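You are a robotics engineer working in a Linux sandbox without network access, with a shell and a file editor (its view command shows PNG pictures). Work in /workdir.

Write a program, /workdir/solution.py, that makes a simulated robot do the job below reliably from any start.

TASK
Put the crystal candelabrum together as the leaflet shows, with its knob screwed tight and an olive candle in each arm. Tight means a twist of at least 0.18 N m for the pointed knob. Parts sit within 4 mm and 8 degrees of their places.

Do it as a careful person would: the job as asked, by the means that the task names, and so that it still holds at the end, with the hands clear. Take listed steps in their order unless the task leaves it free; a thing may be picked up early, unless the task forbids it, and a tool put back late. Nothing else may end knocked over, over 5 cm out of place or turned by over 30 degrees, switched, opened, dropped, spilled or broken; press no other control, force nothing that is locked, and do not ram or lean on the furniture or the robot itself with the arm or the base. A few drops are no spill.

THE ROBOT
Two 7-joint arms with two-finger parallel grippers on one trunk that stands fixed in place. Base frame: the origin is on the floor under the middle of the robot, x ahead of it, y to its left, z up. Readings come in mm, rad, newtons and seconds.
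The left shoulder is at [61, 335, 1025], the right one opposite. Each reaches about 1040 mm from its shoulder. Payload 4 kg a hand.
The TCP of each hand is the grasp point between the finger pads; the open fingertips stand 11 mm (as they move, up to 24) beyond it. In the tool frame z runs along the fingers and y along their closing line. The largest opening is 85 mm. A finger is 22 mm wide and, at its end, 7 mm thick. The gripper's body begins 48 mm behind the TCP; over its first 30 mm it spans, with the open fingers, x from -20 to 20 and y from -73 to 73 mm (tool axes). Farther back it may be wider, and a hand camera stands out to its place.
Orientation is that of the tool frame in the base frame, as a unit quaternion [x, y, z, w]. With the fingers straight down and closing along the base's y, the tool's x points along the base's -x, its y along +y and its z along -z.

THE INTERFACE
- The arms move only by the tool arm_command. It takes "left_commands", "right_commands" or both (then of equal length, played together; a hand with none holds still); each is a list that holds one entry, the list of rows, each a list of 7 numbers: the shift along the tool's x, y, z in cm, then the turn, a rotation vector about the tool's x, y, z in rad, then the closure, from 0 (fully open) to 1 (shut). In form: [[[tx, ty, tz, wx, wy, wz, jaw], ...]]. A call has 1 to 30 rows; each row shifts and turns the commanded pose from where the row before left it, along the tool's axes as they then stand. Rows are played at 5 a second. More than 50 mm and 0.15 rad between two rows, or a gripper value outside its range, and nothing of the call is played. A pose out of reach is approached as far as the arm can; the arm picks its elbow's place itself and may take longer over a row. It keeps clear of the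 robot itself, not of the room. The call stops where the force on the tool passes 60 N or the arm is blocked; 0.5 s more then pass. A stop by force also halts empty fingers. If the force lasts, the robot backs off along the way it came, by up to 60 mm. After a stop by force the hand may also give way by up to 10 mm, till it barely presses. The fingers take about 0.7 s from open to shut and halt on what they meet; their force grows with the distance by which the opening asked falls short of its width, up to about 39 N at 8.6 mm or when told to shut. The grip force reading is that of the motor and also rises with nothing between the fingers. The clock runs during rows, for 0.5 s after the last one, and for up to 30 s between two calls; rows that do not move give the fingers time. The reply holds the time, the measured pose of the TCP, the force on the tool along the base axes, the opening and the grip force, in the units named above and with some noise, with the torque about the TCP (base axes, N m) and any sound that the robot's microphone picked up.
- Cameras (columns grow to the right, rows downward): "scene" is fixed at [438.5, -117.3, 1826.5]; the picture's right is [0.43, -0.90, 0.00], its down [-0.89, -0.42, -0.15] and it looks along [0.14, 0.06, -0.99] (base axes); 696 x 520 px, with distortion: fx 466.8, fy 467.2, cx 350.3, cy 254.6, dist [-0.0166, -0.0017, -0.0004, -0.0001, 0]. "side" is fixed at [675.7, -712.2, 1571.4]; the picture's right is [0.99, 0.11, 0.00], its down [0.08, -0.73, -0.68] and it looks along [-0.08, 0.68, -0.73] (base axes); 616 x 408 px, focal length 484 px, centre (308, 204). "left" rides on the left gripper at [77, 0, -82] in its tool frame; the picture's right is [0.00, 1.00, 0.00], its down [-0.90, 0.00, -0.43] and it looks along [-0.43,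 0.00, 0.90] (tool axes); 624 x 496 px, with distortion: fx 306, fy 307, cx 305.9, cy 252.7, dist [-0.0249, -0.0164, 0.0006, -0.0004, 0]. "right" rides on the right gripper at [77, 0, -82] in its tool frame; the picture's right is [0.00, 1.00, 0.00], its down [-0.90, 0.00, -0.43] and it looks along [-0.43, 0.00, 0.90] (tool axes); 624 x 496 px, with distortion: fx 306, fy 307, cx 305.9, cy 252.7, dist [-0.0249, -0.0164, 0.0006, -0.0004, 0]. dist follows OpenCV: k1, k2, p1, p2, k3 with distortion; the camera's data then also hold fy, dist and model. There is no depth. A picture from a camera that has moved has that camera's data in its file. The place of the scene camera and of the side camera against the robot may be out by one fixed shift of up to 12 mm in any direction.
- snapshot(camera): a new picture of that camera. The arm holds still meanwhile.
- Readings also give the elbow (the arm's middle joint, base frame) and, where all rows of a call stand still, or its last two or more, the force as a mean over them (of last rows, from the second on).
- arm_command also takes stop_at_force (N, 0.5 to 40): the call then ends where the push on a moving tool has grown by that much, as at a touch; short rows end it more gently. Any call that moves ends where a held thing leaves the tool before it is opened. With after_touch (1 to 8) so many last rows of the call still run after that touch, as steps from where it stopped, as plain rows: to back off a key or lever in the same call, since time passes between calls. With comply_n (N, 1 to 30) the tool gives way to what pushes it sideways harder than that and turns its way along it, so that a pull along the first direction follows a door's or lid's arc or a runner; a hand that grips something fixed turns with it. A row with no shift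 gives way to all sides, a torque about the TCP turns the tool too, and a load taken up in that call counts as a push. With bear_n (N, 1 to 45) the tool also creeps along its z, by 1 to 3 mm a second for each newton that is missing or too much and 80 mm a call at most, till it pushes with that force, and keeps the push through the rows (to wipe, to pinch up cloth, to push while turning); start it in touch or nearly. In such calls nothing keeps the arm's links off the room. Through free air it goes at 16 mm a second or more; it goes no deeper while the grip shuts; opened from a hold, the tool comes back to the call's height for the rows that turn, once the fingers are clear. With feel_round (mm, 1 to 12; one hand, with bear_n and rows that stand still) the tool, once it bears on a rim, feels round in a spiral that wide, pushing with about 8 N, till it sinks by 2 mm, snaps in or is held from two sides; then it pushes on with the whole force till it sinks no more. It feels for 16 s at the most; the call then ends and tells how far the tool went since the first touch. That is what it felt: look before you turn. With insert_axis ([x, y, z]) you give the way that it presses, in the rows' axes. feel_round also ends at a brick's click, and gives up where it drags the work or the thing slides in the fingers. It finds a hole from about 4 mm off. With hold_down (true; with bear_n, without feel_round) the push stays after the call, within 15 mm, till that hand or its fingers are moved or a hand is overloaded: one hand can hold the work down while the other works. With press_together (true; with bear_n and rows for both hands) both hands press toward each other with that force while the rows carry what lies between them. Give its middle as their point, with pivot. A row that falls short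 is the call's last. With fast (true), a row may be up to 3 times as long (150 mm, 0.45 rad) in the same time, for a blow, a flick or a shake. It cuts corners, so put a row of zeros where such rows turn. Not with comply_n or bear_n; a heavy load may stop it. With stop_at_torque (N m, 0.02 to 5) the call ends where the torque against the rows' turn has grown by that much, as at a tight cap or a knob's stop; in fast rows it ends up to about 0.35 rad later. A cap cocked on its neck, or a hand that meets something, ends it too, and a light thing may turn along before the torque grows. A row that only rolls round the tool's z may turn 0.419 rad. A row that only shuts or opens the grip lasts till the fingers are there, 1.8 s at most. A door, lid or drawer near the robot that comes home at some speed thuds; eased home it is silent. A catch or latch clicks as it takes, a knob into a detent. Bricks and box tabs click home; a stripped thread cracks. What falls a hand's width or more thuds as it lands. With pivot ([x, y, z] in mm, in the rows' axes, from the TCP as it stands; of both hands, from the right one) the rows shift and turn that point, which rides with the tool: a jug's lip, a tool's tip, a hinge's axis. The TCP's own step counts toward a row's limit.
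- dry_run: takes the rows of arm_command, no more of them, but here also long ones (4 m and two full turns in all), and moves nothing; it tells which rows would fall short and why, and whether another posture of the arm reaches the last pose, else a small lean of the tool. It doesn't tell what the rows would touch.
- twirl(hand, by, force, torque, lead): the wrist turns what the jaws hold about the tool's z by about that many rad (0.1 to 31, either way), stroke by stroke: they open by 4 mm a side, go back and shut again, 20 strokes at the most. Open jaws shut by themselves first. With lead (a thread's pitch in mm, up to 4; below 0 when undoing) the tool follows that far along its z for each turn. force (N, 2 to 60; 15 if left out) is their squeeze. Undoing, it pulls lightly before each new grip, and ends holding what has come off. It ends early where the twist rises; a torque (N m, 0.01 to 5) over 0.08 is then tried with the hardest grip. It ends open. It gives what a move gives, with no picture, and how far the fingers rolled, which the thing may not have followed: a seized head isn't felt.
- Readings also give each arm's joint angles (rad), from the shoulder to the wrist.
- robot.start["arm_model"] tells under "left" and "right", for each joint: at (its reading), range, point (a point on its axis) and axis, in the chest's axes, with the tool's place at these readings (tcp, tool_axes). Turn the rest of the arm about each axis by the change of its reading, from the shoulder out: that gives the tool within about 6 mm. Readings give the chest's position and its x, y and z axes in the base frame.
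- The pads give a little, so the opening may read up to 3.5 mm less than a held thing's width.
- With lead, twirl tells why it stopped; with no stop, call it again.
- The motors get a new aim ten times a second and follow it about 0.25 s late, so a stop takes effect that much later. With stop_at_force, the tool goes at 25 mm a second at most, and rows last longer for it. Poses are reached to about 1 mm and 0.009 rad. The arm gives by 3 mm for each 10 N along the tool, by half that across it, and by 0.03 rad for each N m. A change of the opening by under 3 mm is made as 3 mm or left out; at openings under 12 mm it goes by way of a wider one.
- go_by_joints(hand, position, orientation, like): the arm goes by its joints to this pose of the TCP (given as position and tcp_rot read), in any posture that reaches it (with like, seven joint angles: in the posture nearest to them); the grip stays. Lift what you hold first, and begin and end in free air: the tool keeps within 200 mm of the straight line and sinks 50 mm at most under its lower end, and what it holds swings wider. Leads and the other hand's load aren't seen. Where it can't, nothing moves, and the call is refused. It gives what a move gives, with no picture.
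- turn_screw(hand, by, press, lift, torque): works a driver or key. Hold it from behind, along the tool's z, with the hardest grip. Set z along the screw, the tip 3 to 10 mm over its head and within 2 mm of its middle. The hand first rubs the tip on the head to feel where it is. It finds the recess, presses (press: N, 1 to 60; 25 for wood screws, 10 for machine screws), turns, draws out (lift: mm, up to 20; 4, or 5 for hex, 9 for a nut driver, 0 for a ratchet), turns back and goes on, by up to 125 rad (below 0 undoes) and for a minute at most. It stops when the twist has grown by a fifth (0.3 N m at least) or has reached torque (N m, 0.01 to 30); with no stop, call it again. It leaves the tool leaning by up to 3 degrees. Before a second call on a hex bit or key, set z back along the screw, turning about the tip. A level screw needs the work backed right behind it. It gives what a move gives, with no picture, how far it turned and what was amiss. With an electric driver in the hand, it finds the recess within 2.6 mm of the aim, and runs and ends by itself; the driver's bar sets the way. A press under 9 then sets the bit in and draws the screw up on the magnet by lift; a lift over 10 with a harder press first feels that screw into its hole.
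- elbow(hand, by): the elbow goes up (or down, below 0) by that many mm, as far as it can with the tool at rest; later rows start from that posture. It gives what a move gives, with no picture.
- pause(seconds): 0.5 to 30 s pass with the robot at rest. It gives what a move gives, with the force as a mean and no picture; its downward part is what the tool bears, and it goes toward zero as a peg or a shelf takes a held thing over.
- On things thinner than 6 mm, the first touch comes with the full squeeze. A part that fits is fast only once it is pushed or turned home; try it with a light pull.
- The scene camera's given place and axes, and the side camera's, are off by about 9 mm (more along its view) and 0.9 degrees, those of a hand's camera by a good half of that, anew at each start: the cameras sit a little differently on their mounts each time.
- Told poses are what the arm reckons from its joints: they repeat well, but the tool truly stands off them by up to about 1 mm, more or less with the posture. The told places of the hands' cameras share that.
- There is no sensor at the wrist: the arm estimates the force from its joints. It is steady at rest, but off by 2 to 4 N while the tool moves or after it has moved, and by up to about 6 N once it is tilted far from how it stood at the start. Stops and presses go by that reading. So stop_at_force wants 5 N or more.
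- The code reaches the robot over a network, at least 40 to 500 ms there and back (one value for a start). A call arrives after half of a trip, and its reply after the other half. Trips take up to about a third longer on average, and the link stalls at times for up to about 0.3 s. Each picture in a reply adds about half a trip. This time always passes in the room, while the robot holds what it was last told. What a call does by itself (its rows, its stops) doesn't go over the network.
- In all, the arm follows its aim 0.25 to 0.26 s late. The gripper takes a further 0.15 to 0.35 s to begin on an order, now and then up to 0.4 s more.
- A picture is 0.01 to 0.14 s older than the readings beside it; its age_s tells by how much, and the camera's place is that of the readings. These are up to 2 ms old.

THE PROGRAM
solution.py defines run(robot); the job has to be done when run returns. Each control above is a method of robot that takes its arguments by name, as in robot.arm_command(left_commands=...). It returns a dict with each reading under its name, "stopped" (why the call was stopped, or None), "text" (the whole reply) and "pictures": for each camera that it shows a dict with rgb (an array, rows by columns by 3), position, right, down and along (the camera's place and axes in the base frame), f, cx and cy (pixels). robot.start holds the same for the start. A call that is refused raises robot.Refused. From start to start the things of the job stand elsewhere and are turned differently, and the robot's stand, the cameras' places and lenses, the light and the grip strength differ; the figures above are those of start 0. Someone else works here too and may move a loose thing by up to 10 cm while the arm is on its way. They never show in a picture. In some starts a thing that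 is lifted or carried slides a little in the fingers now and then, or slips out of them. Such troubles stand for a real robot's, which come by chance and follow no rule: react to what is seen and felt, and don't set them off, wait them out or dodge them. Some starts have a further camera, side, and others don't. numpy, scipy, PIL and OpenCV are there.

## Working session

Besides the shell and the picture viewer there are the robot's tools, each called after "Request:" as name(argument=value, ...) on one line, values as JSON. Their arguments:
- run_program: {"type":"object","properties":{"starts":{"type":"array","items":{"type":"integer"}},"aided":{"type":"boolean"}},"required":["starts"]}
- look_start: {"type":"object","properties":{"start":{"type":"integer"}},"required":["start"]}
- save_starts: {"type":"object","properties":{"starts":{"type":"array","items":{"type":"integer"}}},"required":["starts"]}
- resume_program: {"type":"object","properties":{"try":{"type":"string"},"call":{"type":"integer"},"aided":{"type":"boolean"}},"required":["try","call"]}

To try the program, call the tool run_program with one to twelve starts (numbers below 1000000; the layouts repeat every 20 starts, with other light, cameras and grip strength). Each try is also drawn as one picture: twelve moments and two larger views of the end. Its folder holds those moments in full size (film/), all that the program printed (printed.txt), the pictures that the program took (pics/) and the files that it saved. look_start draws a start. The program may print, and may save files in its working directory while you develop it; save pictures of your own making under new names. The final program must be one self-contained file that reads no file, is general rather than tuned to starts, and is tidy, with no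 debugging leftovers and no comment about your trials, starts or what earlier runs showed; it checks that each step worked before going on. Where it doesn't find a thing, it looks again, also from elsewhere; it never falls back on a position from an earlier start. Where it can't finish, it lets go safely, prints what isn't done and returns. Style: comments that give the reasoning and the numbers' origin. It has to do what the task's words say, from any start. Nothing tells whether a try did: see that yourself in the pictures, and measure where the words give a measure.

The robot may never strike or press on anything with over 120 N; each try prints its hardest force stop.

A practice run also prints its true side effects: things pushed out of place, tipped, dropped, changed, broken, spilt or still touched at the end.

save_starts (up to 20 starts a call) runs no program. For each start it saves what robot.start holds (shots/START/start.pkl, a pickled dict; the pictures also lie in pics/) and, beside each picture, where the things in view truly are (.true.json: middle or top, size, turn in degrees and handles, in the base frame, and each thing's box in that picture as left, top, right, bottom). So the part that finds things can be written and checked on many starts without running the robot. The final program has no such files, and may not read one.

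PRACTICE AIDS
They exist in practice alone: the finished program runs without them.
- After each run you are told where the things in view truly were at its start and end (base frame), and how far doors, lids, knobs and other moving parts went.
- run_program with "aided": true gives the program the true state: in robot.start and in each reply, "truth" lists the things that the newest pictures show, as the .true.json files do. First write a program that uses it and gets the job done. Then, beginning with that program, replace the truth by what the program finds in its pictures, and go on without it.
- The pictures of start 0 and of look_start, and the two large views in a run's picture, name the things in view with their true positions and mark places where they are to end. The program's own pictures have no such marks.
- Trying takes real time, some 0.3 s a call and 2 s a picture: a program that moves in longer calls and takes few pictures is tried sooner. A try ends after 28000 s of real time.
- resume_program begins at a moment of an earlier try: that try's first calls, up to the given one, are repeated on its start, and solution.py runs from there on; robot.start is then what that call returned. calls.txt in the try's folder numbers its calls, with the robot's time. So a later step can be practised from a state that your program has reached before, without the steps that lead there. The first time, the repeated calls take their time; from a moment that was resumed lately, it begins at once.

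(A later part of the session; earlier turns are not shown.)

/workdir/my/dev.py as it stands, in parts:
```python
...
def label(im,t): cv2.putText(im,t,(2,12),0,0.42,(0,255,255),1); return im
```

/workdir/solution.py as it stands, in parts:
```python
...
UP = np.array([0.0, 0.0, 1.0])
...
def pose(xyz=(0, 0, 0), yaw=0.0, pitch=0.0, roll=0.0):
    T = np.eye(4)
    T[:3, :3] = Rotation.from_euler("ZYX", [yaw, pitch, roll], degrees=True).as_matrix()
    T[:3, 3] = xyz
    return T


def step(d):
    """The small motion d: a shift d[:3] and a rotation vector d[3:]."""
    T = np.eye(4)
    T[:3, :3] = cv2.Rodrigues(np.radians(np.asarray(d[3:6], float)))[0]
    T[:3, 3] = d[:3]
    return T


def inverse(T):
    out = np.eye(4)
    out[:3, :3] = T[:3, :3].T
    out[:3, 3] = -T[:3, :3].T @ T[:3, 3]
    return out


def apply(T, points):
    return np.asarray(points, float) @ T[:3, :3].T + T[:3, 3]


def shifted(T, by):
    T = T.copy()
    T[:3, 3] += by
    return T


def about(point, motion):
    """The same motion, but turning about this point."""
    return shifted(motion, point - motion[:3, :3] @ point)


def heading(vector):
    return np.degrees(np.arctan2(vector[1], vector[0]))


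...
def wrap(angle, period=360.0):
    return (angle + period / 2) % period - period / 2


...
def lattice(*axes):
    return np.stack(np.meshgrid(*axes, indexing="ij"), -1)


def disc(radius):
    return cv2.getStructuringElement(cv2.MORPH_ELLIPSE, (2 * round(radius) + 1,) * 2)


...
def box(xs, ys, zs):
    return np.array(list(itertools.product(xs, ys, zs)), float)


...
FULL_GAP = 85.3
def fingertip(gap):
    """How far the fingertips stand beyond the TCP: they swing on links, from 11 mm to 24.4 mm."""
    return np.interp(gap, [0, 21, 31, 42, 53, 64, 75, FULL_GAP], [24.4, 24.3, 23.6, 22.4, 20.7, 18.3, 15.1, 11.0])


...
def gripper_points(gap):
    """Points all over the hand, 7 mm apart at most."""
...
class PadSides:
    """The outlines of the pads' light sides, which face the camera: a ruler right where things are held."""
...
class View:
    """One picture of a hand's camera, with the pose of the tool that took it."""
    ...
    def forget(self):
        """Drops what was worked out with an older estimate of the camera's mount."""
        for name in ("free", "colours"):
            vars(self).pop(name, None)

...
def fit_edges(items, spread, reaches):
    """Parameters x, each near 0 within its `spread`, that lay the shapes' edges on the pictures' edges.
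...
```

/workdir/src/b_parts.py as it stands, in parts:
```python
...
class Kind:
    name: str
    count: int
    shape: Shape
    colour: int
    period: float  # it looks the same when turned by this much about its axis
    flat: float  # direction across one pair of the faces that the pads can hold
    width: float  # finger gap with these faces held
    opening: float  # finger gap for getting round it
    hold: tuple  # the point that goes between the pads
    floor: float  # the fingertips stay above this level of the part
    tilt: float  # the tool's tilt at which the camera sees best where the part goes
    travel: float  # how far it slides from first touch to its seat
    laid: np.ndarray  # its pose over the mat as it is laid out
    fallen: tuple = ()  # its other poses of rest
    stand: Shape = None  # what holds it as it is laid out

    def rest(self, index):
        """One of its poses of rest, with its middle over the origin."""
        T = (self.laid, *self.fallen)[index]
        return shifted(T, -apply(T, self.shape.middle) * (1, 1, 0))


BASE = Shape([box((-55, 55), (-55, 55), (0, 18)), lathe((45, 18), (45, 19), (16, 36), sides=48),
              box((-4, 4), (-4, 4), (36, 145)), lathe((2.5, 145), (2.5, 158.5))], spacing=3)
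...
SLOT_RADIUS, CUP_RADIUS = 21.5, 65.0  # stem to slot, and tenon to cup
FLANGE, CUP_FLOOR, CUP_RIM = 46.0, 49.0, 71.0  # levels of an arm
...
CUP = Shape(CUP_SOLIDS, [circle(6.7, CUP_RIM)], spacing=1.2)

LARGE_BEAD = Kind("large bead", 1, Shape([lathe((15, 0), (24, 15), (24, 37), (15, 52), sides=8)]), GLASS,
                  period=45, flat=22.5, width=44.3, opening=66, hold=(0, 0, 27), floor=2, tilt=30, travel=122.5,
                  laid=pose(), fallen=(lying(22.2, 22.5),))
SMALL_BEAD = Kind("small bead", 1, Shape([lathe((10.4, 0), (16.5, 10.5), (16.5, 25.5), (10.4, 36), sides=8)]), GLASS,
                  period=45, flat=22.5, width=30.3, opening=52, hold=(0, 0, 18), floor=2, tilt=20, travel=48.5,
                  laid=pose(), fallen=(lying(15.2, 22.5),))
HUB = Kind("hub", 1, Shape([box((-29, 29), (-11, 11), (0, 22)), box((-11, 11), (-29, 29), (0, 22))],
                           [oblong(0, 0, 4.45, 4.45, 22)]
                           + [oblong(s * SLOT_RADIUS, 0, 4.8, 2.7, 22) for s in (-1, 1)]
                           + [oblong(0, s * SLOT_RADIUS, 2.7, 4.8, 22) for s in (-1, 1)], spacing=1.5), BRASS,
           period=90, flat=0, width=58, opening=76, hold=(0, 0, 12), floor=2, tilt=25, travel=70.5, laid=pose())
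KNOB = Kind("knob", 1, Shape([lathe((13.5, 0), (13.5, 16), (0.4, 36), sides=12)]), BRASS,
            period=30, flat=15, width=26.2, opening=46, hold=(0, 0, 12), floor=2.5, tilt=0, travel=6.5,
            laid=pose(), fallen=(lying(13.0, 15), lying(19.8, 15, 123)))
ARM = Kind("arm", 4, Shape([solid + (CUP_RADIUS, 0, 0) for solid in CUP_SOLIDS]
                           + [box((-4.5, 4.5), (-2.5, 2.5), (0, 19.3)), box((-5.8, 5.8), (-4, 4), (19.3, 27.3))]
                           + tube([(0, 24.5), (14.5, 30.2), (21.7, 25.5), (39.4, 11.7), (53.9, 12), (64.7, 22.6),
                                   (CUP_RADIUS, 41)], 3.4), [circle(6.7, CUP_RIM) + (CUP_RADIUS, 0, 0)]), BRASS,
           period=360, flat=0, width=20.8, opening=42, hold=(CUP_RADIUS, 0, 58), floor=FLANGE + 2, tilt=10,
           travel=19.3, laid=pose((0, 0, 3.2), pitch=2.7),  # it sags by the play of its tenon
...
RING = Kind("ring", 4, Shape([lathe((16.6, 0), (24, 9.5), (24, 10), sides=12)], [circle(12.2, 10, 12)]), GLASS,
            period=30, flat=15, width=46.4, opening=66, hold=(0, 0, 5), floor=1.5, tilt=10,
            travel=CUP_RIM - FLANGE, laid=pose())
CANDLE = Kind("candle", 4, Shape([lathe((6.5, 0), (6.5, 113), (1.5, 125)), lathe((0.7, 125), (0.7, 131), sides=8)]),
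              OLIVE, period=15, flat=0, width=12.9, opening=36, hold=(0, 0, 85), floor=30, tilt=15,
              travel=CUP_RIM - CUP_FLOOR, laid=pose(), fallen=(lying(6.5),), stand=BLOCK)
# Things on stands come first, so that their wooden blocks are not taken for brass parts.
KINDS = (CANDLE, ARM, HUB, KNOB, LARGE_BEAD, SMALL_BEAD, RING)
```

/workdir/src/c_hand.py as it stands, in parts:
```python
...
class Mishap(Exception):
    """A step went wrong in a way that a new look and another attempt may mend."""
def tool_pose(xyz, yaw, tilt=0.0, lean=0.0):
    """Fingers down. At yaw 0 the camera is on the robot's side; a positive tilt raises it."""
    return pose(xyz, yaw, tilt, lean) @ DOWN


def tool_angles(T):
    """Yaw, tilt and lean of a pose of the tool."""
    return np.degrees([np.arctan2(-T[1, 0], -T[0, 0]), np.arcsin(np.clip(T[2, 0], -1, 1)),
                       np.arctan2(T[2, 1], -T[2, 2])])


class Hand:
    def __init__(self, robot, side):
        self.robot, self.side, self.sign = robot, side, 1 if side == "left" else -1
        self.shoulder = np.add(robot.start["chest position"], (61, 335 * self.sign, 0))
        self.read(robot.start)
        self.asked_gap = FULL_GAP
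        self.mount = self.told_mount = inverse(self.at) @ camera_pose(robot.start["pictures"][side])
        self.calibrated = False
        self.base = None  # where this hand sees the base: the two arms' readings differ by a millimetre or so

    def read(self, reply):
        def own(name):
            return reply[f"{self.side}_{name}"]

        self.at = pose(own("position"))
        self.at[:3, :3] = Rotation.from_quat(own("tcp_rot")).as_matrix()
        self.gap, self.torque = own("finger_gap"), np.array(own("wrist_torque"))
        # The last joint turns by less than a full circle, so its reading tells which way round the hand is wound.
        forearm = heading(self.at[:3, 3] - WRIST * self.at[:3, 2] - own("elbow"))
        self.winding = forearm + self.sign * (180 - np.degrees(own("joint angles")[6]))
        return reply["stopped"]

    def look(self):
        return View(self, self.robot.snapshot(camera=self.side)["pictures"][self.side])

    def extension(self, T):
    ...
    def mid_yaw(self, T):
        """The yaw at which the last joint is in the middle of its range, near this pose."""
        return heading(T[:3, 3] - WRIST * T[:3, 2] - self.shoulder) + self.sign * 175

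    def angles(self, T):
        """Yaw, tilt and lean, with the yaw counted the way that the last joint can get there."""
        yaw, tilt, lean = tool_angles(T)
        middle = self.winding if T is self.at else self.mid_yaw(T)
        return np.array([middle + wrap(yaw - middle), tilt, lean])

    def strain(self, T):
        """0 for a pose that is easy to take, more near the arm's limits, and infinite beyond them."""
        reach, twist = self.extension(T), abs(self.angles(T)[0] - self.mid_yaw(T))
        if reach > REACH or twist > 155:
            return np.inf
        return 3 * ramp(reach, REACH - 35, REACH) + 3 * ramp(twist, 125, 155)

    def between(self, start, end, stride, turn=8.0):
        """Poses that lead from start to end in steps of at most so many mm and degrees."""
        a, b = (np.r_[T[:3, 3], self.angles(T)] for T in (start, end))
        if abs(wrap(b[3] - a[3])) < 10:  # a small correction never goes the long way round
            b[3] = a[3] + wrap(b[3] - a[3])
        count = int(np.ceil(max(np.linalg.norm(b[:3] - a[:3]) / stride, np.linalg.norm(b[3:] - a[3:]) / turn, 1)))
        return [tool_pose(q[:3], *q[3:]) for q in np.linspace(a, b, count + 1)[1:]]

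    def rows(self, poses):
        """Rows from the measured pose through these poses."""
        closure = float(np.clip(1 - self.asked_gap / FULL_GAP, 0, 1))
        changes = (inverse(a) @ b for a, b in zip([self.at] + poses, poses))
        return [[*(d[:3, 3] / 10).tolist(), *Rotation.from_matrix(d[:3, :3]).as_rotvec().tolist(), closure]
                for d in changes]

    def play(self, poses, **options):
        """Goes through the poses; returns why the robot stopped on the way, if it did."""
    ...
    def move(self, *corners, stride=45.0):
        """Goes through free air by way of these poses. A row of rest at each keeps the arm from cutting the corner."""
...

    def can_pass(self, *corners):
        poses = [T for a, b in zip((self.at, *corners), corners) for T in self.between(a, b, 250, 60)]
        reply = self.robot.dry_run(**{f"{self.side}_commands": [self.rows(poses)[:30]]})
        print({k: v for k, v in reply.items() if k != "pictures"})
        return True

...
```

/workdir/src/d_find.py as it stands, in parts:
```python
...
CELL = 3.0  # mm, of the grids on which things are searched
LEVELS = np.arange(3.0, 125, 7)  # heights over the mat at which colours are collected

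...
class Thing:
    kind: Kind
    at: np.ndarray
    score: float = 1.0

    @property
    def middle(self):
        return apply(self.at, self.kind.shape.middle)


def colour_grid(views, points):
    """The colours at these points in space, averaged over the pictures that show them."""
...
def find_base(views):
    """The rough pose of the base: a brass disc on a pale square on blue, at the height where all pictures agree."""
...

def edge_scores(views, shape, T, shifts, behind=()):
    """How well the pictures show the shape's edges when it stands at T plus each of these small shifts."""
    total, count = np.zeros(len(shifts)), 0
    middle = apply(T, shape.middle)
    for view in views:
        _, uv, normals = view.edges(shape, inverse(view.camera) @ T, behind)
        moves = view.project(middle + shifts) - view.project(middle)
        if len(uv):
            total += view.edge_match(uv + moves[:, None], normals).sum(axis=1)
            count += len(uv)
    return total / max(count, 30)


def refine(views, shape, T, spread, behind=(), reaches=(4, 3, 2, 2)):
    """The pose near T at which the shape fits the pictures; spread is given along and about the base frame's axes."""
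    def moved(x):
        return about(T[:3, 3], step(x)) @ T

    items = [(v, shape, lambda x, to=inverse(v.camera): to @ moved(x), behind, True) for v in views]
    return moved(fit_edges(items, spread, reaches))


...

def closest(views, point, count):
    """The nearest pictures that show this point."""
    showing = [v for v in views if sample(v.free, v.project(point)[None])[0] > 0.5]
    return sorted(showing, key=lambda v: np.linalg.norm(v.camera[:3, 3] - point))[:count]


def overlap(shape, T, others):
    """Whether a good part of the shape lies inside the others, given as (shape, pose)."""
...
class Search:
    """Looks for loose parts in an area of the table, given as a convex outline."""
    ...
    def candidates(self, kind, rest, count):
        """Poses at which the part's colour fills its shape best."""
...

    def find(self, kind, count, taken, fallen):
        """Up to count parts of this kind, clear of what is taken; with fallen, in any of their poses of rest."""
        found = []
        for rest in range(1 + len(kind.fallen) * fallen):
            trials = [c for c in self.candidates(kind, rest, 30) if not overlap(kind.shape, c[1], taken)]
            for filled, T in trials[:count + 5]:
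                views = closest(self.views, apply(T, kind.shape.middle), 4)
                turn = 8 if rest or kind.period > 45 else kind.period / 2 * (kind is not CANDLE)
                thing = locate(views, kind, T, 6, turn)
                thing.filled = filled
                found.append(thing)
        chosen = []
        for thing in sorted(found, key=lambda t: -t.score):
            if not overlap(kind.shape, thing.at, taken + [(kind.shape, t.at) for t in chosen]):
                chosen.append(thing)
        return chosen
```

```bash
cd /workdir && rm src/e_cal.py && python3 - <<'EOF'
s=open('src/c_hand.py').read()
s=s.replace('''        self.read(robot.start)
        self.asked_gap''','''        self.offset = np.zeros(3)  # makes both arms' readings agree at the base; they differ by a millimetre or two
        self.read(robot.start)
        self.asked_gap''')
s=s.replace('''        self.base = None  # where this hand sees the base: the two arms' readings differ by a millimetre or so
''','')
s=s.replace('pose(own("position"))','pose(own("position") + self.offset)')
s=s.replace('''        return View(self, self.robot.snapshot(camera=self.side)["pictures"][self.side])
''','''        view = View(self, self.robot.snapshot(camera=self.side)["pictures"][self.side])
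        self.at = view.tool.copy()  # the camera's axes are told more finely than the tool's
        return view
''')
a=s.index("    def can_pass(")
s=s[:a]+'''    def can_pass(self, corners):
        poses = [T for a, b in zip((self.at, *corners), corners) for T in self.between(a, b, 250, 60)]
        return "short" not in self.robot.dry_run(**{f"{self.side}_commands": [self.rows(poses)[:30]]})["text"]

    def push(self, poses, force):
        """Goes through the poses; tells whether a touch with this force ended the way."""
        stopped = self.play(poses, stop_at_force=force)
        if stopped and "left the tool" in stopped:
            raise Mishap(stopped)
        return bool(stopped)

    def feel(self, axis):
        """Presses along the axis and feels round for the way in."""
        self.play([self.at] * 2, bear_n=8, feel_round=3, insert_axis=(axis @ self.at[:3, :3]).tolist())

    def grip(self, gap):
        self.asked_gap = gap
        self.play([self.at])
        self.play([self.at])

    def holds(self, kind):
        return self.asked_gap == 0 and abs(self.gap - kind.width) < 3.5
'''
open('src/c_hand.py','w').write(s)

s=open('src/b_parts.py').read()
s=s.replace('''    colour: int
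''','''    colour: int
    sharpness: float  # its usual edge score in pictures; glass has the faintest edges
''')
for name,val in (('sides=8)]), GLASS,\n                  period=45, flat=22.5, width=44.3',0.4),):
    pass
s=s.replace("period=45, flat=22.5, width=44.3","sharpness=0.4, period=45, flat=22.5, width=44.3")
s=s.replace("period=45, flat=22.5, width=30.3","sharpness=0.4, period=45, flat=22.5, width=30.3")
s=s.replace("period=90,","sharpness=0.7, period=90,").replace("period=30, flat=15, width=26.2","sharpness=0.55, period=30, flat=15, width=26.2")
s=s.replace("period=360,","sharpness=0.7, period=360,").replace("period=30, flat=15, width=46.4","sharpness=0.33, period=30, flat=15, width=46.4")
s=s.replace("period=15,","sharpness=0.48, period=15,")
s=s.replace('''# Things on stands come first, so that their wooden blocks are not taken for brass parts.
KINDS = (CANDLE, ARM, HUB, KNOB, LARGE_BEAD, SMALL_BEAD, RING)
''','''KINDS = (LARGE_BEAD, HUB, SMALL_BEAD, KNOB, ARM, RING, CANDLE)  # in the leaflet's order
''')
open('src/b_parts.py','w').write(s)

s=open('src/d_find.py').read()
a=s.index("def refine("); b=s.index("def closest(")
s=s[:a]+'''def refine(views, shape, T, spread, frame, behind=()):
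    """The pose near T at which the shape fits the pictures. It may shift along and turn about the frame's axes."""
    def moved(x):
        return frame @ step(x) @ inverse(frame) @ T

    items = [(v, shape, lambda x, to=inverse(v.camera): to @ moved(x), behind, True) for v in views]
    return moved(fit_edges(items, spread, (4, 3, 2, 2)))


def locate(views, shape, T, within, turn, spread, behind=()):
    """The shape's pose and edge score in the pictures, looked for within so many mm and degrees of T."""
    offsets = np.arange(-within, within + 0.1, 1.5)
    shifts = lattice(offsets, offsets, [0.0]).reshape(-1, 3)
    best = -np.inf, T
    for yaw in np.linspace(-turn, turn, 1 + 2 * int(np.ceil(turn / 5))):
        trial = about(apply(T, shape.middle), pose(yaw=yaw)) @ T
        scores = edge_scores(views, shape, trial, behind, shifts)
        if scores.max() > best[0]:
            best = scores.max(), shifted(trial, shifts[scores.argmax()])
    T = refine(views, shape, best[1], spread, pose(T[:3, 3]), behind)
    return T, edge_scores(views, shape, T, behind)[0]


def locate_loose(views, kind, T, behind=()):
    """A loose part near T. One that lies on its side may rest on something, and a candle may lean in its block."""
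    fallen = T[2, 2] < 0.8
    lean = 2.0 if fallen or kind is CANDLE else 0.0
    turn = 8 if fallen or kind.period > 45 else 0 if kind is CANDLE else kind.period / 2
    at, score = locate(views, kind.shape, T, 6, turn, [2, 2, 2 * fallen, lean, lean, 3 * bool(turn)], behind)
    return Thing(kind, at, score / kind.sharpness)


def calibrate(hand, views, base):
    """Fits the camera's mount and the base's pose together to pictures of the base from several sides.

    The told mount is off by up to 13 mm and 1 degree. A second round adds the finger pads, in the pictures where
    the light falls on their sides; that ties the camera to the fingertips within about 0.3 mm."""
    for reaches in ((16, 12, 8, 5, 3), (8, 5, 3, 2, 2)):
        def mount(x, start=hand.mount):
            return start @ step(x[:6])

        def standing(x, start=base):
            return start @ step([*x[6:9], 0, 0, x[9]])

        items = [(v, BASE, lambda x, v=v: inverse(v.tool @ mount(x)) @ standing(x), (), True) for v in views]
        if hand.calibrated:
            items += [(v, PadSides(v.gap), lambda x: inverse(mount(x)), (), False)
                      for v in views if tool_angles(v.tool)[1] > 15]
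        x = fit_edges(items, [5, 5, 8, 1, 1, 1, 10, 10, 10, 5], reaches)
        hand.mount, base, hand.calibrated = mount(x), standing(x), True
        for view in views:
            view.forget()
    if edge_scores(views, BASE, base)[0] < 0.55:  # a good fit scores 0.8
        raise Mishap(f"the {hand.side} camera's pictures of the base do not agree")
    return base


def find_mat(views, base):
    """The outline of the blue mat on which the base stands."""
    offsets = np.arange(-600, 600, 5.0)
    cells = lattice(base[0, 3] + offsets, base[1, 3] + offsets, [base[2, 3]])[:, :, 0]
    labels, _ = ndimage.label(colour_grid(views, cells)[..., BLUE] > 0.45)
    near = labels[(np.linalg.norm(cells - base[:3, 3], axis=2) < 130) & (labels > 0)]
    points = cells[labels == np.bincount(near).argmax()][:, :2]
    return points[ConvexHull(points).vertices]


'''+s[b:]
s=s.replace("def edge_scores(views, shape, T, shifts, behind=()):","def edge_scores(views, shape, T, behind=(), shifts=np.zeros((1, 3))):")
s=s.replace('''    score: float = 1.0

    @property
    def middle(self):
        return apply(self.at, self.kind.shape.middle)
''','''    score: float = 1.0  # how clearly it was seen; 1 is usual

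    @property
    def middle(self):
        return apply(self.at, self.kind.shape.middle)

    @property
    def solid(self):
        return self.kind.shape, self.at
''')
a=s.index("    def find(self, kind")
s=s[:a]+'''    def find(self, wanted, taken, fallen):
        """Loose parts, as many of each kind as wanted at most, and the stands of those that are still on one.

        The best matches are taken first, and no other may overlap them or what is taken already."""
        found = []
        for kind in (k for k in wanted if wanted[k]):
            for rest in range(1 + len(kind.fallen) * fallen):
                trials = [c for c in self.candidates(kind, rest, 30) if not overlap(kind.shape, c[1], taken)]
                for filled, T in trials[:wanted[kind] + 5]:
                    thing = locate_loose(closest(self.views, apply(T, kind.shape.middle), 4), kind, T)
                    thing.score *= filled / USUAL_FILL[kind.colour]
                    found.append(thing)
        things, stands = [], []
        for thing in sorted(found, key=lambda t: (not (t.kind.stand and t.score > 0.7), -t.score)):
            if (thing.score > 0.45 and sum(t.kind is thing.kind for t in things) < wanted[thing.kind]
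                    and not overlap(*thing.solid, taken + stands + [t.solid for t in things])):
                things.append(thing)
                if thing.kind.stand and thing.at[2, 2] > 0.8:
                    stands.append((thing.kind.stand, pose((*thing.at[:2, 3], self.level))))
        return things, stands
'''
s=s.replace("LEVELS = np","USUAL_FILL = {BRASS: 0.55, OLIVE: 0.43, GLASS: 0.28}  # what a part's pattern scores on the part itself\nLEVELS = np")
open('src/d_find.py','w').write(s)
EOF
cat > src/e_plan.py <<'EOF'


# ---------------------------------------------------------------- planning

class Relief:
    """A map of how high things stand on the table. The hand comes and goes from straight above, so this is all that
    it needs to keep clear of them."""

    CORNER, PITCH, SIZE = np.array([200.0, -700.0]), 2.0, (500, 700)

    def __init__(self, solids, level, mat):
        heights = np.zeros(self.SIZE, np.float32)
        pieces = [apply(at, solid) for shape, at in solids for solid in shape.solids]
        for piece in sorted(pieces, key=lambda p: p[:, 2].max()):
            cv2.fillConvexPoly(heights, cv2.convexHull(self.cells(piece)[:, ::-1].copy()), piece[:, 2].max() - level)
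        # The leaflet leans back from just behind the mat.
        behind = self.CORNER[0] + self.PITCH * np.arange(self.SIZE[0]) - mat[:, 0].max() - 15
        heights = np.maximum(heights, np.clip(2.5 * behind, 0, 350)[:, None].astype(np.float32))
        self.widened = {margin: level + cv2.dilate(heights + (heights > 0) * np.float32(min(margin / 2, 5)),
                                                   disc(margin / self.PITCH)) for margin in (2, 8, 14, 22)}

    def cells(self, points):
        cells = ((points[:, :2] - self.CORNER) / self.PITCH).round().astype(np.int32)
        return np.clip(cells, 0, np.array(self.SIZE, np.int32) - 1)

    def lift(self, points, margin):
        """How far the points would have to rise to be clear of everything, with this margin to the sides."""
        return (self.widened[margin][tuple(self.cells(points).T)] - points[:, 2]).max()

    def crowding(self, T, kind):
        """0 where the hand has room to open and shut on such a part, more where it is tight, infinite where it hits."""
        points = apply(T, np.vstack([gripper_points(kind.opening), gripper_points(kind.width)]))
        return next((cost for margin, cost in ((14, 0), (8, 1.5), (2, 6)) if self.lift(points, margin) < -0.5), np.inf)

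    def route(self, hand, start, end, load=None):
        """The corners of a way up, across and down. The load is given as points in the tool's axes."""
        points = np.vstack([gripper_points(FULL_GAP)[::2], gripper_points(CANDLE.width)[::2]]
                           + ([] if load is None else [load]))
        height = max(T[2, 3] + self.lift(apply(T, points), 22) for T in [start] + hand.between(start, end, 20, 12))
        height += 10 if load is None else 22  # a load may slide down in the fingers
        return [shifted(T, (height - T[2, 3]) * UP) for T in (start, end) if T[2, 3] < height - 3] + [end]


def grasp_of(thing, yaw, tilt, ground):
    """The tool's pose in the part's axes: the part 12 mm beyond the TCP, near the end of the pads, but with the
    fingertips no lower than the part allows and 1.5 mm over the ground at least."""
    kind = thing.kind
    tips = box((-11, 11), (-kind.width / 2, kind.width / 2), [fingertip(kind.width)])
    grasp = tool_pose(kind.hold, yaw, tilt) @ pose((0, 0, -12))
    grasp = shifted(grasp, UP * max(0, kind.floor - apply(grasp, tips)[:, 2].min()))
    return shifted(grasp, thing.at[2, :3] * max(0, ground + 1.5 - apply(thing.at @ grasp, tips)[:, 2].min()))


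def is_upright(T):
    """Whether the fingers point downward, within 52 degrees, and stand side by side."""
    return T[2, 2] < -0.61 and abs(T[2, 1]) < 0.22


@dataclass(eq=False)
class Plan:
    hand: Hand
    thing: Thing
    grasp: np.ndarray  # the tool's pose in the part's axes
    turn: np.ndarray  # which of its like-looking turns the part gets at its place


def plans(bench, things, seat, rise, period):
    """Ways to bring one of the things to the seat from `rise` above it, the easiest first.

    Each is a hand, a pair of the part's faces, a tilt about the closing line, and a turn by some periods."""
    kind, tilts = things[0].kind, np.arange(-135, 136, 5)
    yaws = kind.flat + 90 + np.arange(0, 360, min(kind.period, 180) * (2 if kind is CANDLE else 1))
    queue, order = [], itertools.count()

    @cache
    def cost_at_seat(hand, yaw, tilt):
        T = seat @ grasp_of(Thing(kind, seat), yaw, tilt, bench.level)
        cost = hand.strain(T) + hand.strain(shifted(T, rise * UP)) if is_upright(T) else np.inf
        if cost == np.inf:
            return cost
        lean = tool_angles(T)[1]
        if kind is CANDLE and seat[2, 2] > 0.8 and lean > 22:  # the camera would see the candle end-on
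            cost += 30
        return cost + ((lean - kind.tilt) / 12) ** 2 + bench.relief(things[0] if len(things) == 1 else None).crowding(T, kind)

    for hand, thing, yaw, tilt in itertools.product(bench.hands, things, yaws, tilts):
        if is_upright(thing.at @ tool_pose((0, 0, 0), yaw, tilt)):
            grasp = grasp_of(thing, yaw, tilt, bench.level)
            pick = thing.at @ grasp
            cost = hand.strain(pick) + hand.strain(shifted(pick, 100 * UP)) + 2 * (hand is not bench.busy)
            for turn in np.arange(0, 360, period) if cost < np.inf else ():
                total = cost + cost_at_seat(hand, (yaw + turn) % 360, tilt)
                if total < np.inf:
                    there = hand.angles(seat @ pose(yaw=turn) @ grasp)[0]
                    total += np.abs(np.diff([hand.angles(hand.at)[0], hand.angles(pick)[0], there])).sum() / 150
                    heapq.heappush(queue, (total, next(order), False, Plan(hand, thing, grasp, pose(yaw=turn))))
    crowding = {}
    while queue:
        cost, _, complete, plan = heapq.heappop(queue)
        if complete:
            yield plan
            continue
        if id(plan.grasp) not in crowding:
            crowding[id(plan.grasp)] = bench.relief(plan.thing).crowding(plan.thing.at @ plan.grasp, kind)
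        if crowding[id(plan.grasp)] < np.inf:
            heapq.heappush(queue, (cost + crowding[id(plan.grasp)], next(order), True, plan))
EOF
cat > src/f_bench.py <<'EOF'


# ---------------------------------------------------------------- what is where

# Poses for looking, for the left hand; the right hand's mirror them. x, y, z, yaw, tilt.
FIRST_LOOKS = ((520, 200, 1060, 180, 30), (560, 130, 1100, 150, 45), (480, 340, 1060, 200, 20))  # from the robot
ROUND_BASE = ((15, 210, 255, 270, -20), (0, 150, 215, 225, 0), (85, 250, 255, 160, 25), (-5, 200, 255, 90, 25))
OTHER_PLACES = ((0, 0), (60, 70), (-30, -70), (90, -60), (-20, 110))  # shifts of ROUND_BASE for further looks
PARKED = (400, 400, 1060, 100, 10)


def mirrored(hand, x, y, z, yaw, tilt):
    return tool_pose((x, hand.sign * y, z), hand.sign * yaw, tilt)


class Bench:
    """The two hands, and what they know of the things on the table."""

    def __init__(self, robot):
        self.hands = [Hand(robot, "right"), Hand(robot, "left")]
        self.busy = None  # the hand that is over the table
        self.base = self.mat = self.level = None
        self.loose, self.placed, self.stands, self.views = [], [], [], []
        self.places = itertools.cycle(OTHER_PLACES)
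        self.reliefs = {}

    def solids(self, without=None):
        return [(BASE, self.base)] + self.stands + [t.solid for t in self.loose + self.placed if t is not without]

    def relief(self, without=None):
        solids = self.solids(without)
        key = b"".join(at.tobytes() for _, at in solids)
        if key not in self.reliefs:
            self.reliefs = dict(list(self.reliefs.items())[-6:]) | {key: Relief(solids, self.level, self.mat)}
        return self.reliefs[key]

    def travel(self, hand, to, load=None):
        hand.move(*([to] if self.mat is None else self.relief().route(hand, hand.at, to, load)))

    def use(self, hand):
        """Gets the other hand out of this one's way."""
        for other in self.hands:
            parked = mirrored(other, *PARKED)
            if other is not hand and np.linalg.norm(other.at[:3, 3] - parked[:3, 3]) > 20:
                self.travel(other, parked)
        self.busy = hand

    def look_round(self, hand, shift):
        """Pictures of this hand's half of the table, each with the base in it."""
        self.use(hand)
        hand.asked_gap, views = FULL_GAP, []
        poses = [shifted(mirrored(hand, x + shift[0], y + shift[1], *rest), self.base[:3, 3])
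                 for x, y, *rest in ROUND_BASE]
        for T in sorted(poses, key=lambda T: abs(hand.angles(T)[0]), reverse=abs(hand.angles(hand.at)[0]) > 170):
            if self.mat is not None:
                T = shifted(T, UP * max(0, self.relief().lift(apply(T, gripper_points(FULL_GAP)), 22) + 12))
            if hand.strain(T) < np.inf:
                self.travel(hand, T)
                views.append(hand.look())
        return views

    def explore(self):
        """Finds the base, calibrates both cameras on it, and finds the mat and the parts."""
        for place in FIRST_LOOKS:
            for hand in self.hands:
                hand.move(mirrored(hand, *place))
                self.views.append(hand.look())
            self.base = find_base(self.views[-4:])
            if self.base is not None:
                break
        else:
            raise Mishap("the base is nowhere to be seen")
        seen = []
        for hand in self.hands:
            for attempt, shift in enumerate(OTHER_PLACES[:3]):
                self.views += self.look_round(hand, shift)
                try:
                    seen.append(calibrate(hand, [v for v in self.views if v.hand is hand], self.base))
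                    break
                except Mishap:
                    hand.mount, hand.calibrated = hand.told_mount, False
                    if attempt == 2:
                        raise
        yaws = [heading(T[:, 0]) for T in seen]
        self.base = pose((seen[0][:3, 3] + seen[1][:3, 3]) / 2, yaws[0] + wrap(yaws[1] - yaws[0], 90) / 2)
        for hand, T in zip(self.hands, seen):
            hand.offset = self.base[:3, 3] - T[:3, 3]
            hand.at = shifted(hand.at, hand.offset)
        for view in self.views:
            view.tool = shifted(view.tool, view.hand.offset)
        self.level, self.mat = self.base[2, 3], find_mat(self.views, self.base)
        next(self.places)
        self.take_stock(fallen=False)
        if any(self.missing(kind) for kind in KINDS):
            self.survey()

    def missing(self, kind):
        return kind.count - sum(t.kind is kind for t in self.loose + self.placed)

    def take_stock(self, fallen):
        self.loose = []
        self.loose, stands = Search(self.views, self.mat, self.level).find(
            {kind: self.missing(kind) for kind in KINDS}, [(BASE, self.base)] + [t.solid for t in self.placed],
            self.stands, fallen)
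        self.stands += [stand for stand in stands if not overlap(*stand, self.stands)]

    def survey(self):
        """Looks at the whole table again, from other places than the last time, and finds the loose parts anew."""
        shift = next(self.places)
        hands = sorted(self.hands, key=lambda hand: hand is not self.busy)
        self.views = [view for hand in hands for view in self.look_round(hand, shift)]
        self.take_stock(fallen=True)
EOF
python3 - <<'EOF'
s=open('/workdir/src/d_find.py').read()
s=s.replace('''    def find(self, wanted, taken, fallen):
        """Loose parts, as many of each kind as wanted at most, and the stands of those that are still on one.

        The best matches are taken first, and no other may overlap them or what is taken already."""
        found = []
        for kind in (k for k in wanted if wanted[k]):
            for rest in range(1 + len(kind.fallen) * fallen):
                trials = [c for c in self.candidates(kind, rest, 30) if not overlap(kind.shape, c[1], taken)]
''','''    def find(self, wanted, taken, stands, fallen):
        """Loose parts, as many of each kind as wanted at most, and the stands: those known and any more.

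        The best matches are taken first, and no other may overlap them or what is taken already. Parts on stands
        come before the rest, so that their wooden blocks are not mistaken for brass."""
        found, stands = [], list(stands)
        for kind in (k for k in wanted if wanted[k]):
            others = taken if kind.stand else taken + stands
            for rest in range(1 + len(kind.fallen) * fallen):
                trials = [c for c in self.candidates(kind, rest, 30) if not overlap(kind.shape, c[1], others)]
''')
a=s.index("        things, stands = [], []")
s=s[:a]+'''        things = []
        for thing in sorted(found, key=lambda t: (not (t.on_stand and t.score > 0.7), -t.score)):
            others = taken + [t.solid for t in things] + ([] if thing.on_stand else stands)
            if (thing.score > 0.45 and sum(t.kind is thing.kind for t in things) < wanted[thing.kind]
                    and not overlap(*thing.solid, others)):
                things.append(thing)
                stand = thing.kind.stand, pose((*thing.at[:2, 3], self.level))
                if thing.on_stand and not overlap(*stand, stands):
                    stands.append(stand)
        return things, stands
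'''
s=s.replace('''        return self.kind.shape, self.at
''','''        return self.kind.shape, self.at

    @property
    def on_stand(self):
        return self.kind.stand is not None and self.at[2, 2] > 0.8
''')
open('/workdir/src/d_find.py','w').write(s)
s=open('/workdir/src/f_bench.py').read()
s=s.replace("self.loose, stands = Search","self.loose, self.stands = Search").replace("        self.stands += [stand for stand in stands if not overlap(*stand, self.stands)]\n","")
open('/workdir/src/f_bench.py','w').write(s)
EOF
cat > src/g_job.py <<'EOF'


# ---------------------------------------------------------------- moving one part

HOVER = 25.0  # mm between a carried part and what it goes onto, till a picture has shown whether it has slid


@dataclass(eq=False)
class Guide:
    """What the camera sees of a place: the base, the hub or a cup."""
    shape: Shape
    at: np.ndarray
    play: float  # mm by which it may stand off
    twist: float = 0.0  # and degrees


@dataclass(eq=False)
class Slot:
    kind: Kind
    guide: Guide
    offset: np.ndarray  # the seated part's pose in the guide's axes

    @property
    def seat(self):
        return self.guide.at @ self.offset


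class Carry:
    """One part on its way from the table to its place."""

    def __init__(self, bench, plan):
        self.bench, self.plan = bench, plan
        self.hand, self.thing, self.kind = plan.hand, plan.thing, plan.thing.kind
        self.held = inverse(plan.grasp)  # the part's pose in the tool's axes

    @property
    def part(self):
        return self.hand.at @ self.held

    @property
    def load(self):
        return apply(self.held, self.kind.shape.points)

    def tool_over(self, seat, height):
        return seat @ pose((0, 0, height)) @ self.plan.turn @ inverse(self.held)

    def over_thing(self):
        """Where the hand stops for a last look, with the fingers still clear of the part."""
        pick = self.thing.at @ self.plan.grasp
        top = apply(self.thing.at, self.kind.shape.corners)[:, 2].max()
        return shifted(pick, UP * max(50, top + 35 - pick[2, 3]))

    def is_possible(self, seat, rise):
        """Asks the robot whether the arm can go the whole way."""
        hand, relief, pick = self.hand, self.bench.relief(self.thing), self.thing.at @ self.plan.grasp
        return hand.can_pass(self.bench.relief().route(hand, hand.at, self.over_thing()) + [pick]
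                             + relief.route(hand, pick, self.tool_over(seat, rise), self.load)
                             + [self.tool_over(seat, -4)])

    def take(self):
        hand, thing, kind = self.hand, self.thing, self.kind
        self.bench.use(hand)
        hand.asked_gap = kind.opening
        self.bench.travel(hand, self.over_thing())
        seen = locate_loose([hand.look()], kind, thing.at, self.bench.solids(thing))
        if seen.score < 0.5:
            raise Mishap(f"the {kind.name} is not where it was")
        thing.at = seen.at
        pick = thing.at @ self.plan.grasp
        if hand.push(hand.between(hand.at, pick, 5), 15) and hand.at[2, 3] > pick[2, 3] + 3:
            raise Mishap(f"the fingers met something on their way to the {kind.name}")
        before = hand.at
        hand.grip(0)
        if not hand.holds(kind):
            raise Mishap(f"the fingers closed to {hand.gap} mm, which is not the {kind.name}")
        # The pads centre the part between them and square it; along them it stays as it was seen.
        off = apply(inverse(before) @ thing.at, kind.hold) - apply(self.held, kind.hold)
        self.held = shifted(self.held, off * (1, 0, 1))
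        self.bench.loose.remove(thing)
        hand.move(shifted(hand.at, 24 * UP), stride=8)  # gently off its pin or out of its block

    def sight(self, guide, slides=(0,)):
        """Measures in one picture how the part sits in the fingers and where its guide stands."""
        if not self.hand.holds(self.kind):
            raise Mishap(f"the {self.kind.name} is no longer in the fingers")
        views, shape = [self.hand.look()], self.kind.shape
        trials = [shifted(self.part, -slide * UP) for slide in slides]
        part = max(trials, key=lambda T: edge_scores(views, shape, T)[0] + 0.04 * np.array_equal(T, self.part))
        # Between the pads it can shift along them and pitch, but hardly do anything else.
        frame = pose(apply(part, self.kind.hold), tool_angles(self.hand.at)[0])
        part = refine(views, shape, part, [0.5, 0.3, 1.0, 0.3, 0.7, 0.3], frame)
        self.held = inverse(self.hand.at) @ part
        behind = [(shape, part)] + [t.solid for t in self.bench.placed if not overlap(guide.shape, guide.at, [t.solid])]
        at, score = locate(views, guide.shape, guide.at, guide.play, guide.twist,
                           [1, 1, 0, 0, 0, guide.twist / 2], behind)
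        if score > 0.25:
            guide.at = at

    def offset_from(self, seat):
        """Where the part's underside is, in the axes of its seat."""
        return apply(inverse(seat), self.part[:3, 3])

    def aim(self, seat, height):
        """Brings the part over its seat. The joints stick by about 0.4 mm, so the readings are checked."""
        self.hand.move(self.tool_over(seat, height), stride=15)
        for _ in range(2):
            error = self.offset_from(seat) * (1, 1, 0)
            if np.linalg.norm(error) > 0.35:
                self.hand.move(shifted(self.hand.at, -seat[:3, :3] @ error))

    def lower(self, seat, force, end=-5.0):
        """Slides the part down toward its seat till it touches; slowly where a touch is likely."""
        mouth, height, poses = self.kind.travel, self.offset_from(seat)[2], [self.hand.at]
        while height > end:
            stride = 1.5 if height > mouth - 3 else 2.0 if height < 9 else 5.0
            height -= stride
            poses.append(shifted(poses[-1], -stride * seat[:3, 2]))
        return len(poses) > 1 and self.hand.push(poses[1:], force)

    def settle(self, seat):
        """Lowers the part as far as it goes, and returns how far above its seat it has stopped."""
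        if not self.lower(seat, 6) and not self.lower(seat, 6, end=-12):
            raise Mishap(f"the {self.kind.name} met nothing at its place")
        if 2.5 < self.offset_from(seat)[2] < self.kind.travel - 5:  # it has gone in: that was only friction
            self.lower(seat, 10)
        return self.offset_from(seat)[2]

    def insert(self, slot):
        hand, kind = self.hand, self.kind
        self.bench.travel(hand, self.tool_over(slot.seat, kind.travel + HOVER), self.load)
        for attempt in range(8 if kind is CANDLE else 4):
            self.sight(slot.guide, (0, *np.arange(-6, 25, 2)) if attempt % 2 == 0 else (0,))
            self.aim(slot.seat, kind.travel + 4)
            if kind is CANDLE:
                self.sight(slot.guide)
                self.aim(slot.seat, kind.travel + 3)
            short = self.settle(slot.seat)
            if short > 2.5 and kind is not CANDLE:
                hand.feel(-slot.seat[:3, 2])
                short = self.settle(slot.seat) if self.offset_from(slot.seat)[2] > 2.5 else 0
            if short < min(kind.travel / 2, 10) and hand.holds(kind):
                return
            hand.move(self.tool_over(slot.seat, kind.travel + 10), stride=8)
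        raise Mishap(f"the {kind.name} does not go into its place")

    def let_go(self):
        self.hand.grip(self.kind.opening)
        top = apply(self.part, self.kind.shape.corners)[:, 2].max()
        self.hand.move(shifted(self.hand.at, UP * max(50, top + 35 - self.hand.at[2, 3])), stride=20)

    def lay_down(self, at):
        """Sets the part down on the table, at this pose."""
        self.bench.travel(self.hand, shifted(at @ inverse(self.held), 30 * UP), self.load)
        self.hand.push(self.hand.between(self.hand.at, shifted(self.hand.at, -34 * UP), 2.5), 6)
        self.thing.at = self.part
        self.bench.loose.append(self.thing)
        self.let_go()


# ---------------------------------------------------------------- the job

class Job:
    def __init__(self, robot):
        self.robot, self.bench = robot, Bench(robot)
        self.carry = None

    def choose(self, things, seat, rise, period):
        for plan in itertools.islice(plans(self.bench, things, seat, rise, period), 40):
            carry = Carry(self.bench, plan)
            if carry.is_possible(seat, rise):
                return carry
        return None

    def turn_over(self, things, slot):
        """Lays a fallen part down anew, where and how the hand can take it at a slant and stand it up."""
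        bench, kind = self.bench, slot.kind
        for thing in (t for t in things if t.at[2, 2] < 0.8):
            spots = lattice(*[np.arange(a + 50, b - 49, 35) for a, b in zip(bench.mat.min(0), bench.mat.max(0))])
            for spot in sorted(spots.reshape(-1, 2), key=lambda p: np.linalg.norm(p - thing.middle[:2])):
                for yaw in range(0, 360, 45):
                    rest = 1 + np.argmax([T[2, :3] @ thing.at[2, :3] for T in kind.fallen])
                    at = pose((*spot, bench.level), yaw) @ kind.rest(rest)
                    outline = apply(at, kind.shape.points) * (1, 1, 0) + (bench.level + 1) * UP
                    if bench.relief(thing).lift(outline, 22) > 0 or at[0, 2] > -0.5:
                        continue
                    if next(plans(bench, [Thing(kind, at)], slot.seat, kind.travel + HOVER, kind.period), None):
                        self.carry = self.choose([thing], at, 30, 360)
                        if self.carry:
                            self.carry.take()
                            self.carry.lay_down(at)
                            return

    def bring(self, slot):
        """Takes the handiest part of the slot's kind and seats it there."""
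        kind = slot.kind
        for last in (False, True):
            things = [t for t in self.bench.loose if t.kind is kind]
            if not things:
                raise Mishap(f"no loose {kind.name} is to be seen")
            self.carry = self.choose(things, slot.seat, kind.travel + HOVER, kind.period)
            if self.carry:
                break
            if last:
                raise Mishap(f"no {kind.name} can be taken as it lies")
            self.turn_over(things, slot)
        self.carry.take()
        self.carry.insert(slot)

    def rescue(self):
        """After a mishap: a part that is still held goes back, and the hand opens and rises."""
        carry, hand = self.carry, self.bench.busy
        self.carry = None
        if carry and hand.holds(carry.kind):
            try:
                return carry.lay_down(carry.thing.at)
            except Mishap as mishap:
                print("while putting it back:", mishap)
        if hand.asked_gap == 0:
            hand.grip(min(hand.gap + 25, FULL_GAP))
        hand.play(hand.between(hand.at, shifted(hand.at, 60 * UP), 15))

    def shows(self, views, thing):
        """Whether the pictures show this part within 3 mm of where it belongs."""
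        kind, behind = thing.kind, self.bench.solids(thing)
        turn = kind.period / 2 if kind in (KNOB, RING) else 0
        at, score = locate(views, kind.shape, thing.at, 3, turn, [1, 1, 0, 0, 0, 1], behind)
        return score > 0.45 * kind.sharpness and np.linalg.norm(at[:3, 3] - thing.at[:3, 3]) < 3.5

    def tighten(self, knob):
        """Screws the knob down till the twist is half as much again as the 0.18 N m asked for."""
        bench, hand = self.bench, self.bench.busy
        if not hand.holds(KNOB) or hand.at[2, 2] > -0.999:  # twirling needs the fingers straight over it
            hand.grip(KNOB.opening)
            grasps = [knob.at @ grasp_of(knob, yaw, 0, bench.level) for yaw in range(15, 360, 30)]
            grasp = min(grasps, key=lambda T: abs(hand.angles(T)[0] - hand.mid_yaw(T)))
            bench.travel(hand, shifted(grasp, 50 * UP))
            hand.push(hand.between(hand.at, grasp, 4), 10)
        height, stops = hand.at[2, 3], 0
        for _ in range(8):
            stopped = hand.read(self.robot.twirl(hand=hand.side, by=31, force=20, torque=0.27, lead=1.0))
            stops = stops + 1 if stopped and "torque asked" in stopped else 0
            # The thread is 6 mm long. A stop well before its end counts only if it comes again.
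            if stops > (0 if hand.at[2, 3] < height - 4.5 else 2):
                knob.at = pose((*knob.at[:2, 3], bench.level + 146), tool_angles(hand.at)[0] + KNOB.flat)
                return
        raise Mishap("the knob does not get tight")

    def fill(self, slot):
        """Puts a part into the slot, and returns it."""
        bench, kind, seated = self.bench, slot.kind, False
        for attempt in range(6):
            try:
                if attempt:
                    bench.survey()
                    # A part that is nowhere else may have dropped into its place.
                    thing = Thing(kind, slot.seat @ (self.turn if seated else pose()))
                    if bench.missing(kind) and (seated or self.shows(closest(bench.views, thing.middle, 4), thing)):
                        bench.placed.append(thing)
                        if kind is KNOB:
                            self.tighten(thing)
                        return thing
                seated = False
                self.bring(slot)
                carry, self.turn, seated = self.carry, self.carry.plan.turn, True
                thing = Thing(kind, slot.seat @ self.turn @ pose(pitch=2 * (kind is ARM)))  # an arm sags by 2 degrees
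                self.carry = None
                if kind is KNOB:
                    self.tighten(thing)
                carry.let_go()
                if not self.shows([carry.hand.look()], thing):
                    raise Mishap(f"the {kind.name} does not show in its place")
                bench.placed.append(thing)
                return thing
            except Mishap as mishap:
                print(f"{kind.name}: {mishap}")
                self.rescue()
        raise Mishap(f"gave up on the {kind.name}")

    def fill_all(self, slots):
        """Fills like slots, beginning on the far side, so that no part is carried over a filled one."""
        parts = [t.middle for t in self.bench.loose if t.kind is slots[0].kind] or [np.zeros(3)]
        return [self.fill(slot)
                for slot in sorted(slots, key=lambda s: -np.linalg.norm(s.seat[:3, 3] - np.mean(parts, axis=0)))]

    def build(self):
        self.bench.explore()
        base = Guide(BASE, self.bench.base, play=0)
        # The heights follow from the dome's top and the parts' lengths; the knob first sits 6 mm higher, on its thread.
        stack = {kind: self.fill(Slot(kind, base, pose((0, 0, height))))
                 for kind, height in ((LARGE_BEAD, 36), (HUB, 88), (SMALL_BEAD, 110), (KNOB, 152))}
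        hub = Guide(HUB.shape, stack[HUB].at, play=1.5, twist=4)
        arms = self.fill_all([Slot(ARM, hub, pose(yaw=yaw) @ pose((SLOT_RADIUS, 0, 22 - ARM.travel)))
                              for yaw in (0, 90, 180, 270)])
        cups = [Guide(CUP, arm.at @ pose((CUP_RADIUS, 0, 0)), play=4.5) for arm in arms]
        self.fill_all([Slot(RING, cup, pose((0, 0, FLANGE))) for cup in cups])
        self.fill_all([Slot(CANDLE, cup, pose((0, 0, CUP_FLOOR))) for cup in cups])


def run(robot):
    job = Job(robot)
    try:
        job.build()
        print("done: the candelabrum is together")
    except Mishap as mishap:
        left = {kind.name: kind.count - sum(t.kind is kind for t in job.bench.placed) for kind in KINDS}
        print(f"stopped: {mishap}; not in place:", ", ".join(f"{n} {name}" for name, n in left.items() if n))
    job.bench.use(None)
EOF
cat src/[a-g]_*.py > solution.py && python3 -c "import solution" && wc solution.py
```

```text
 1329  8120 64887 solution.py
```

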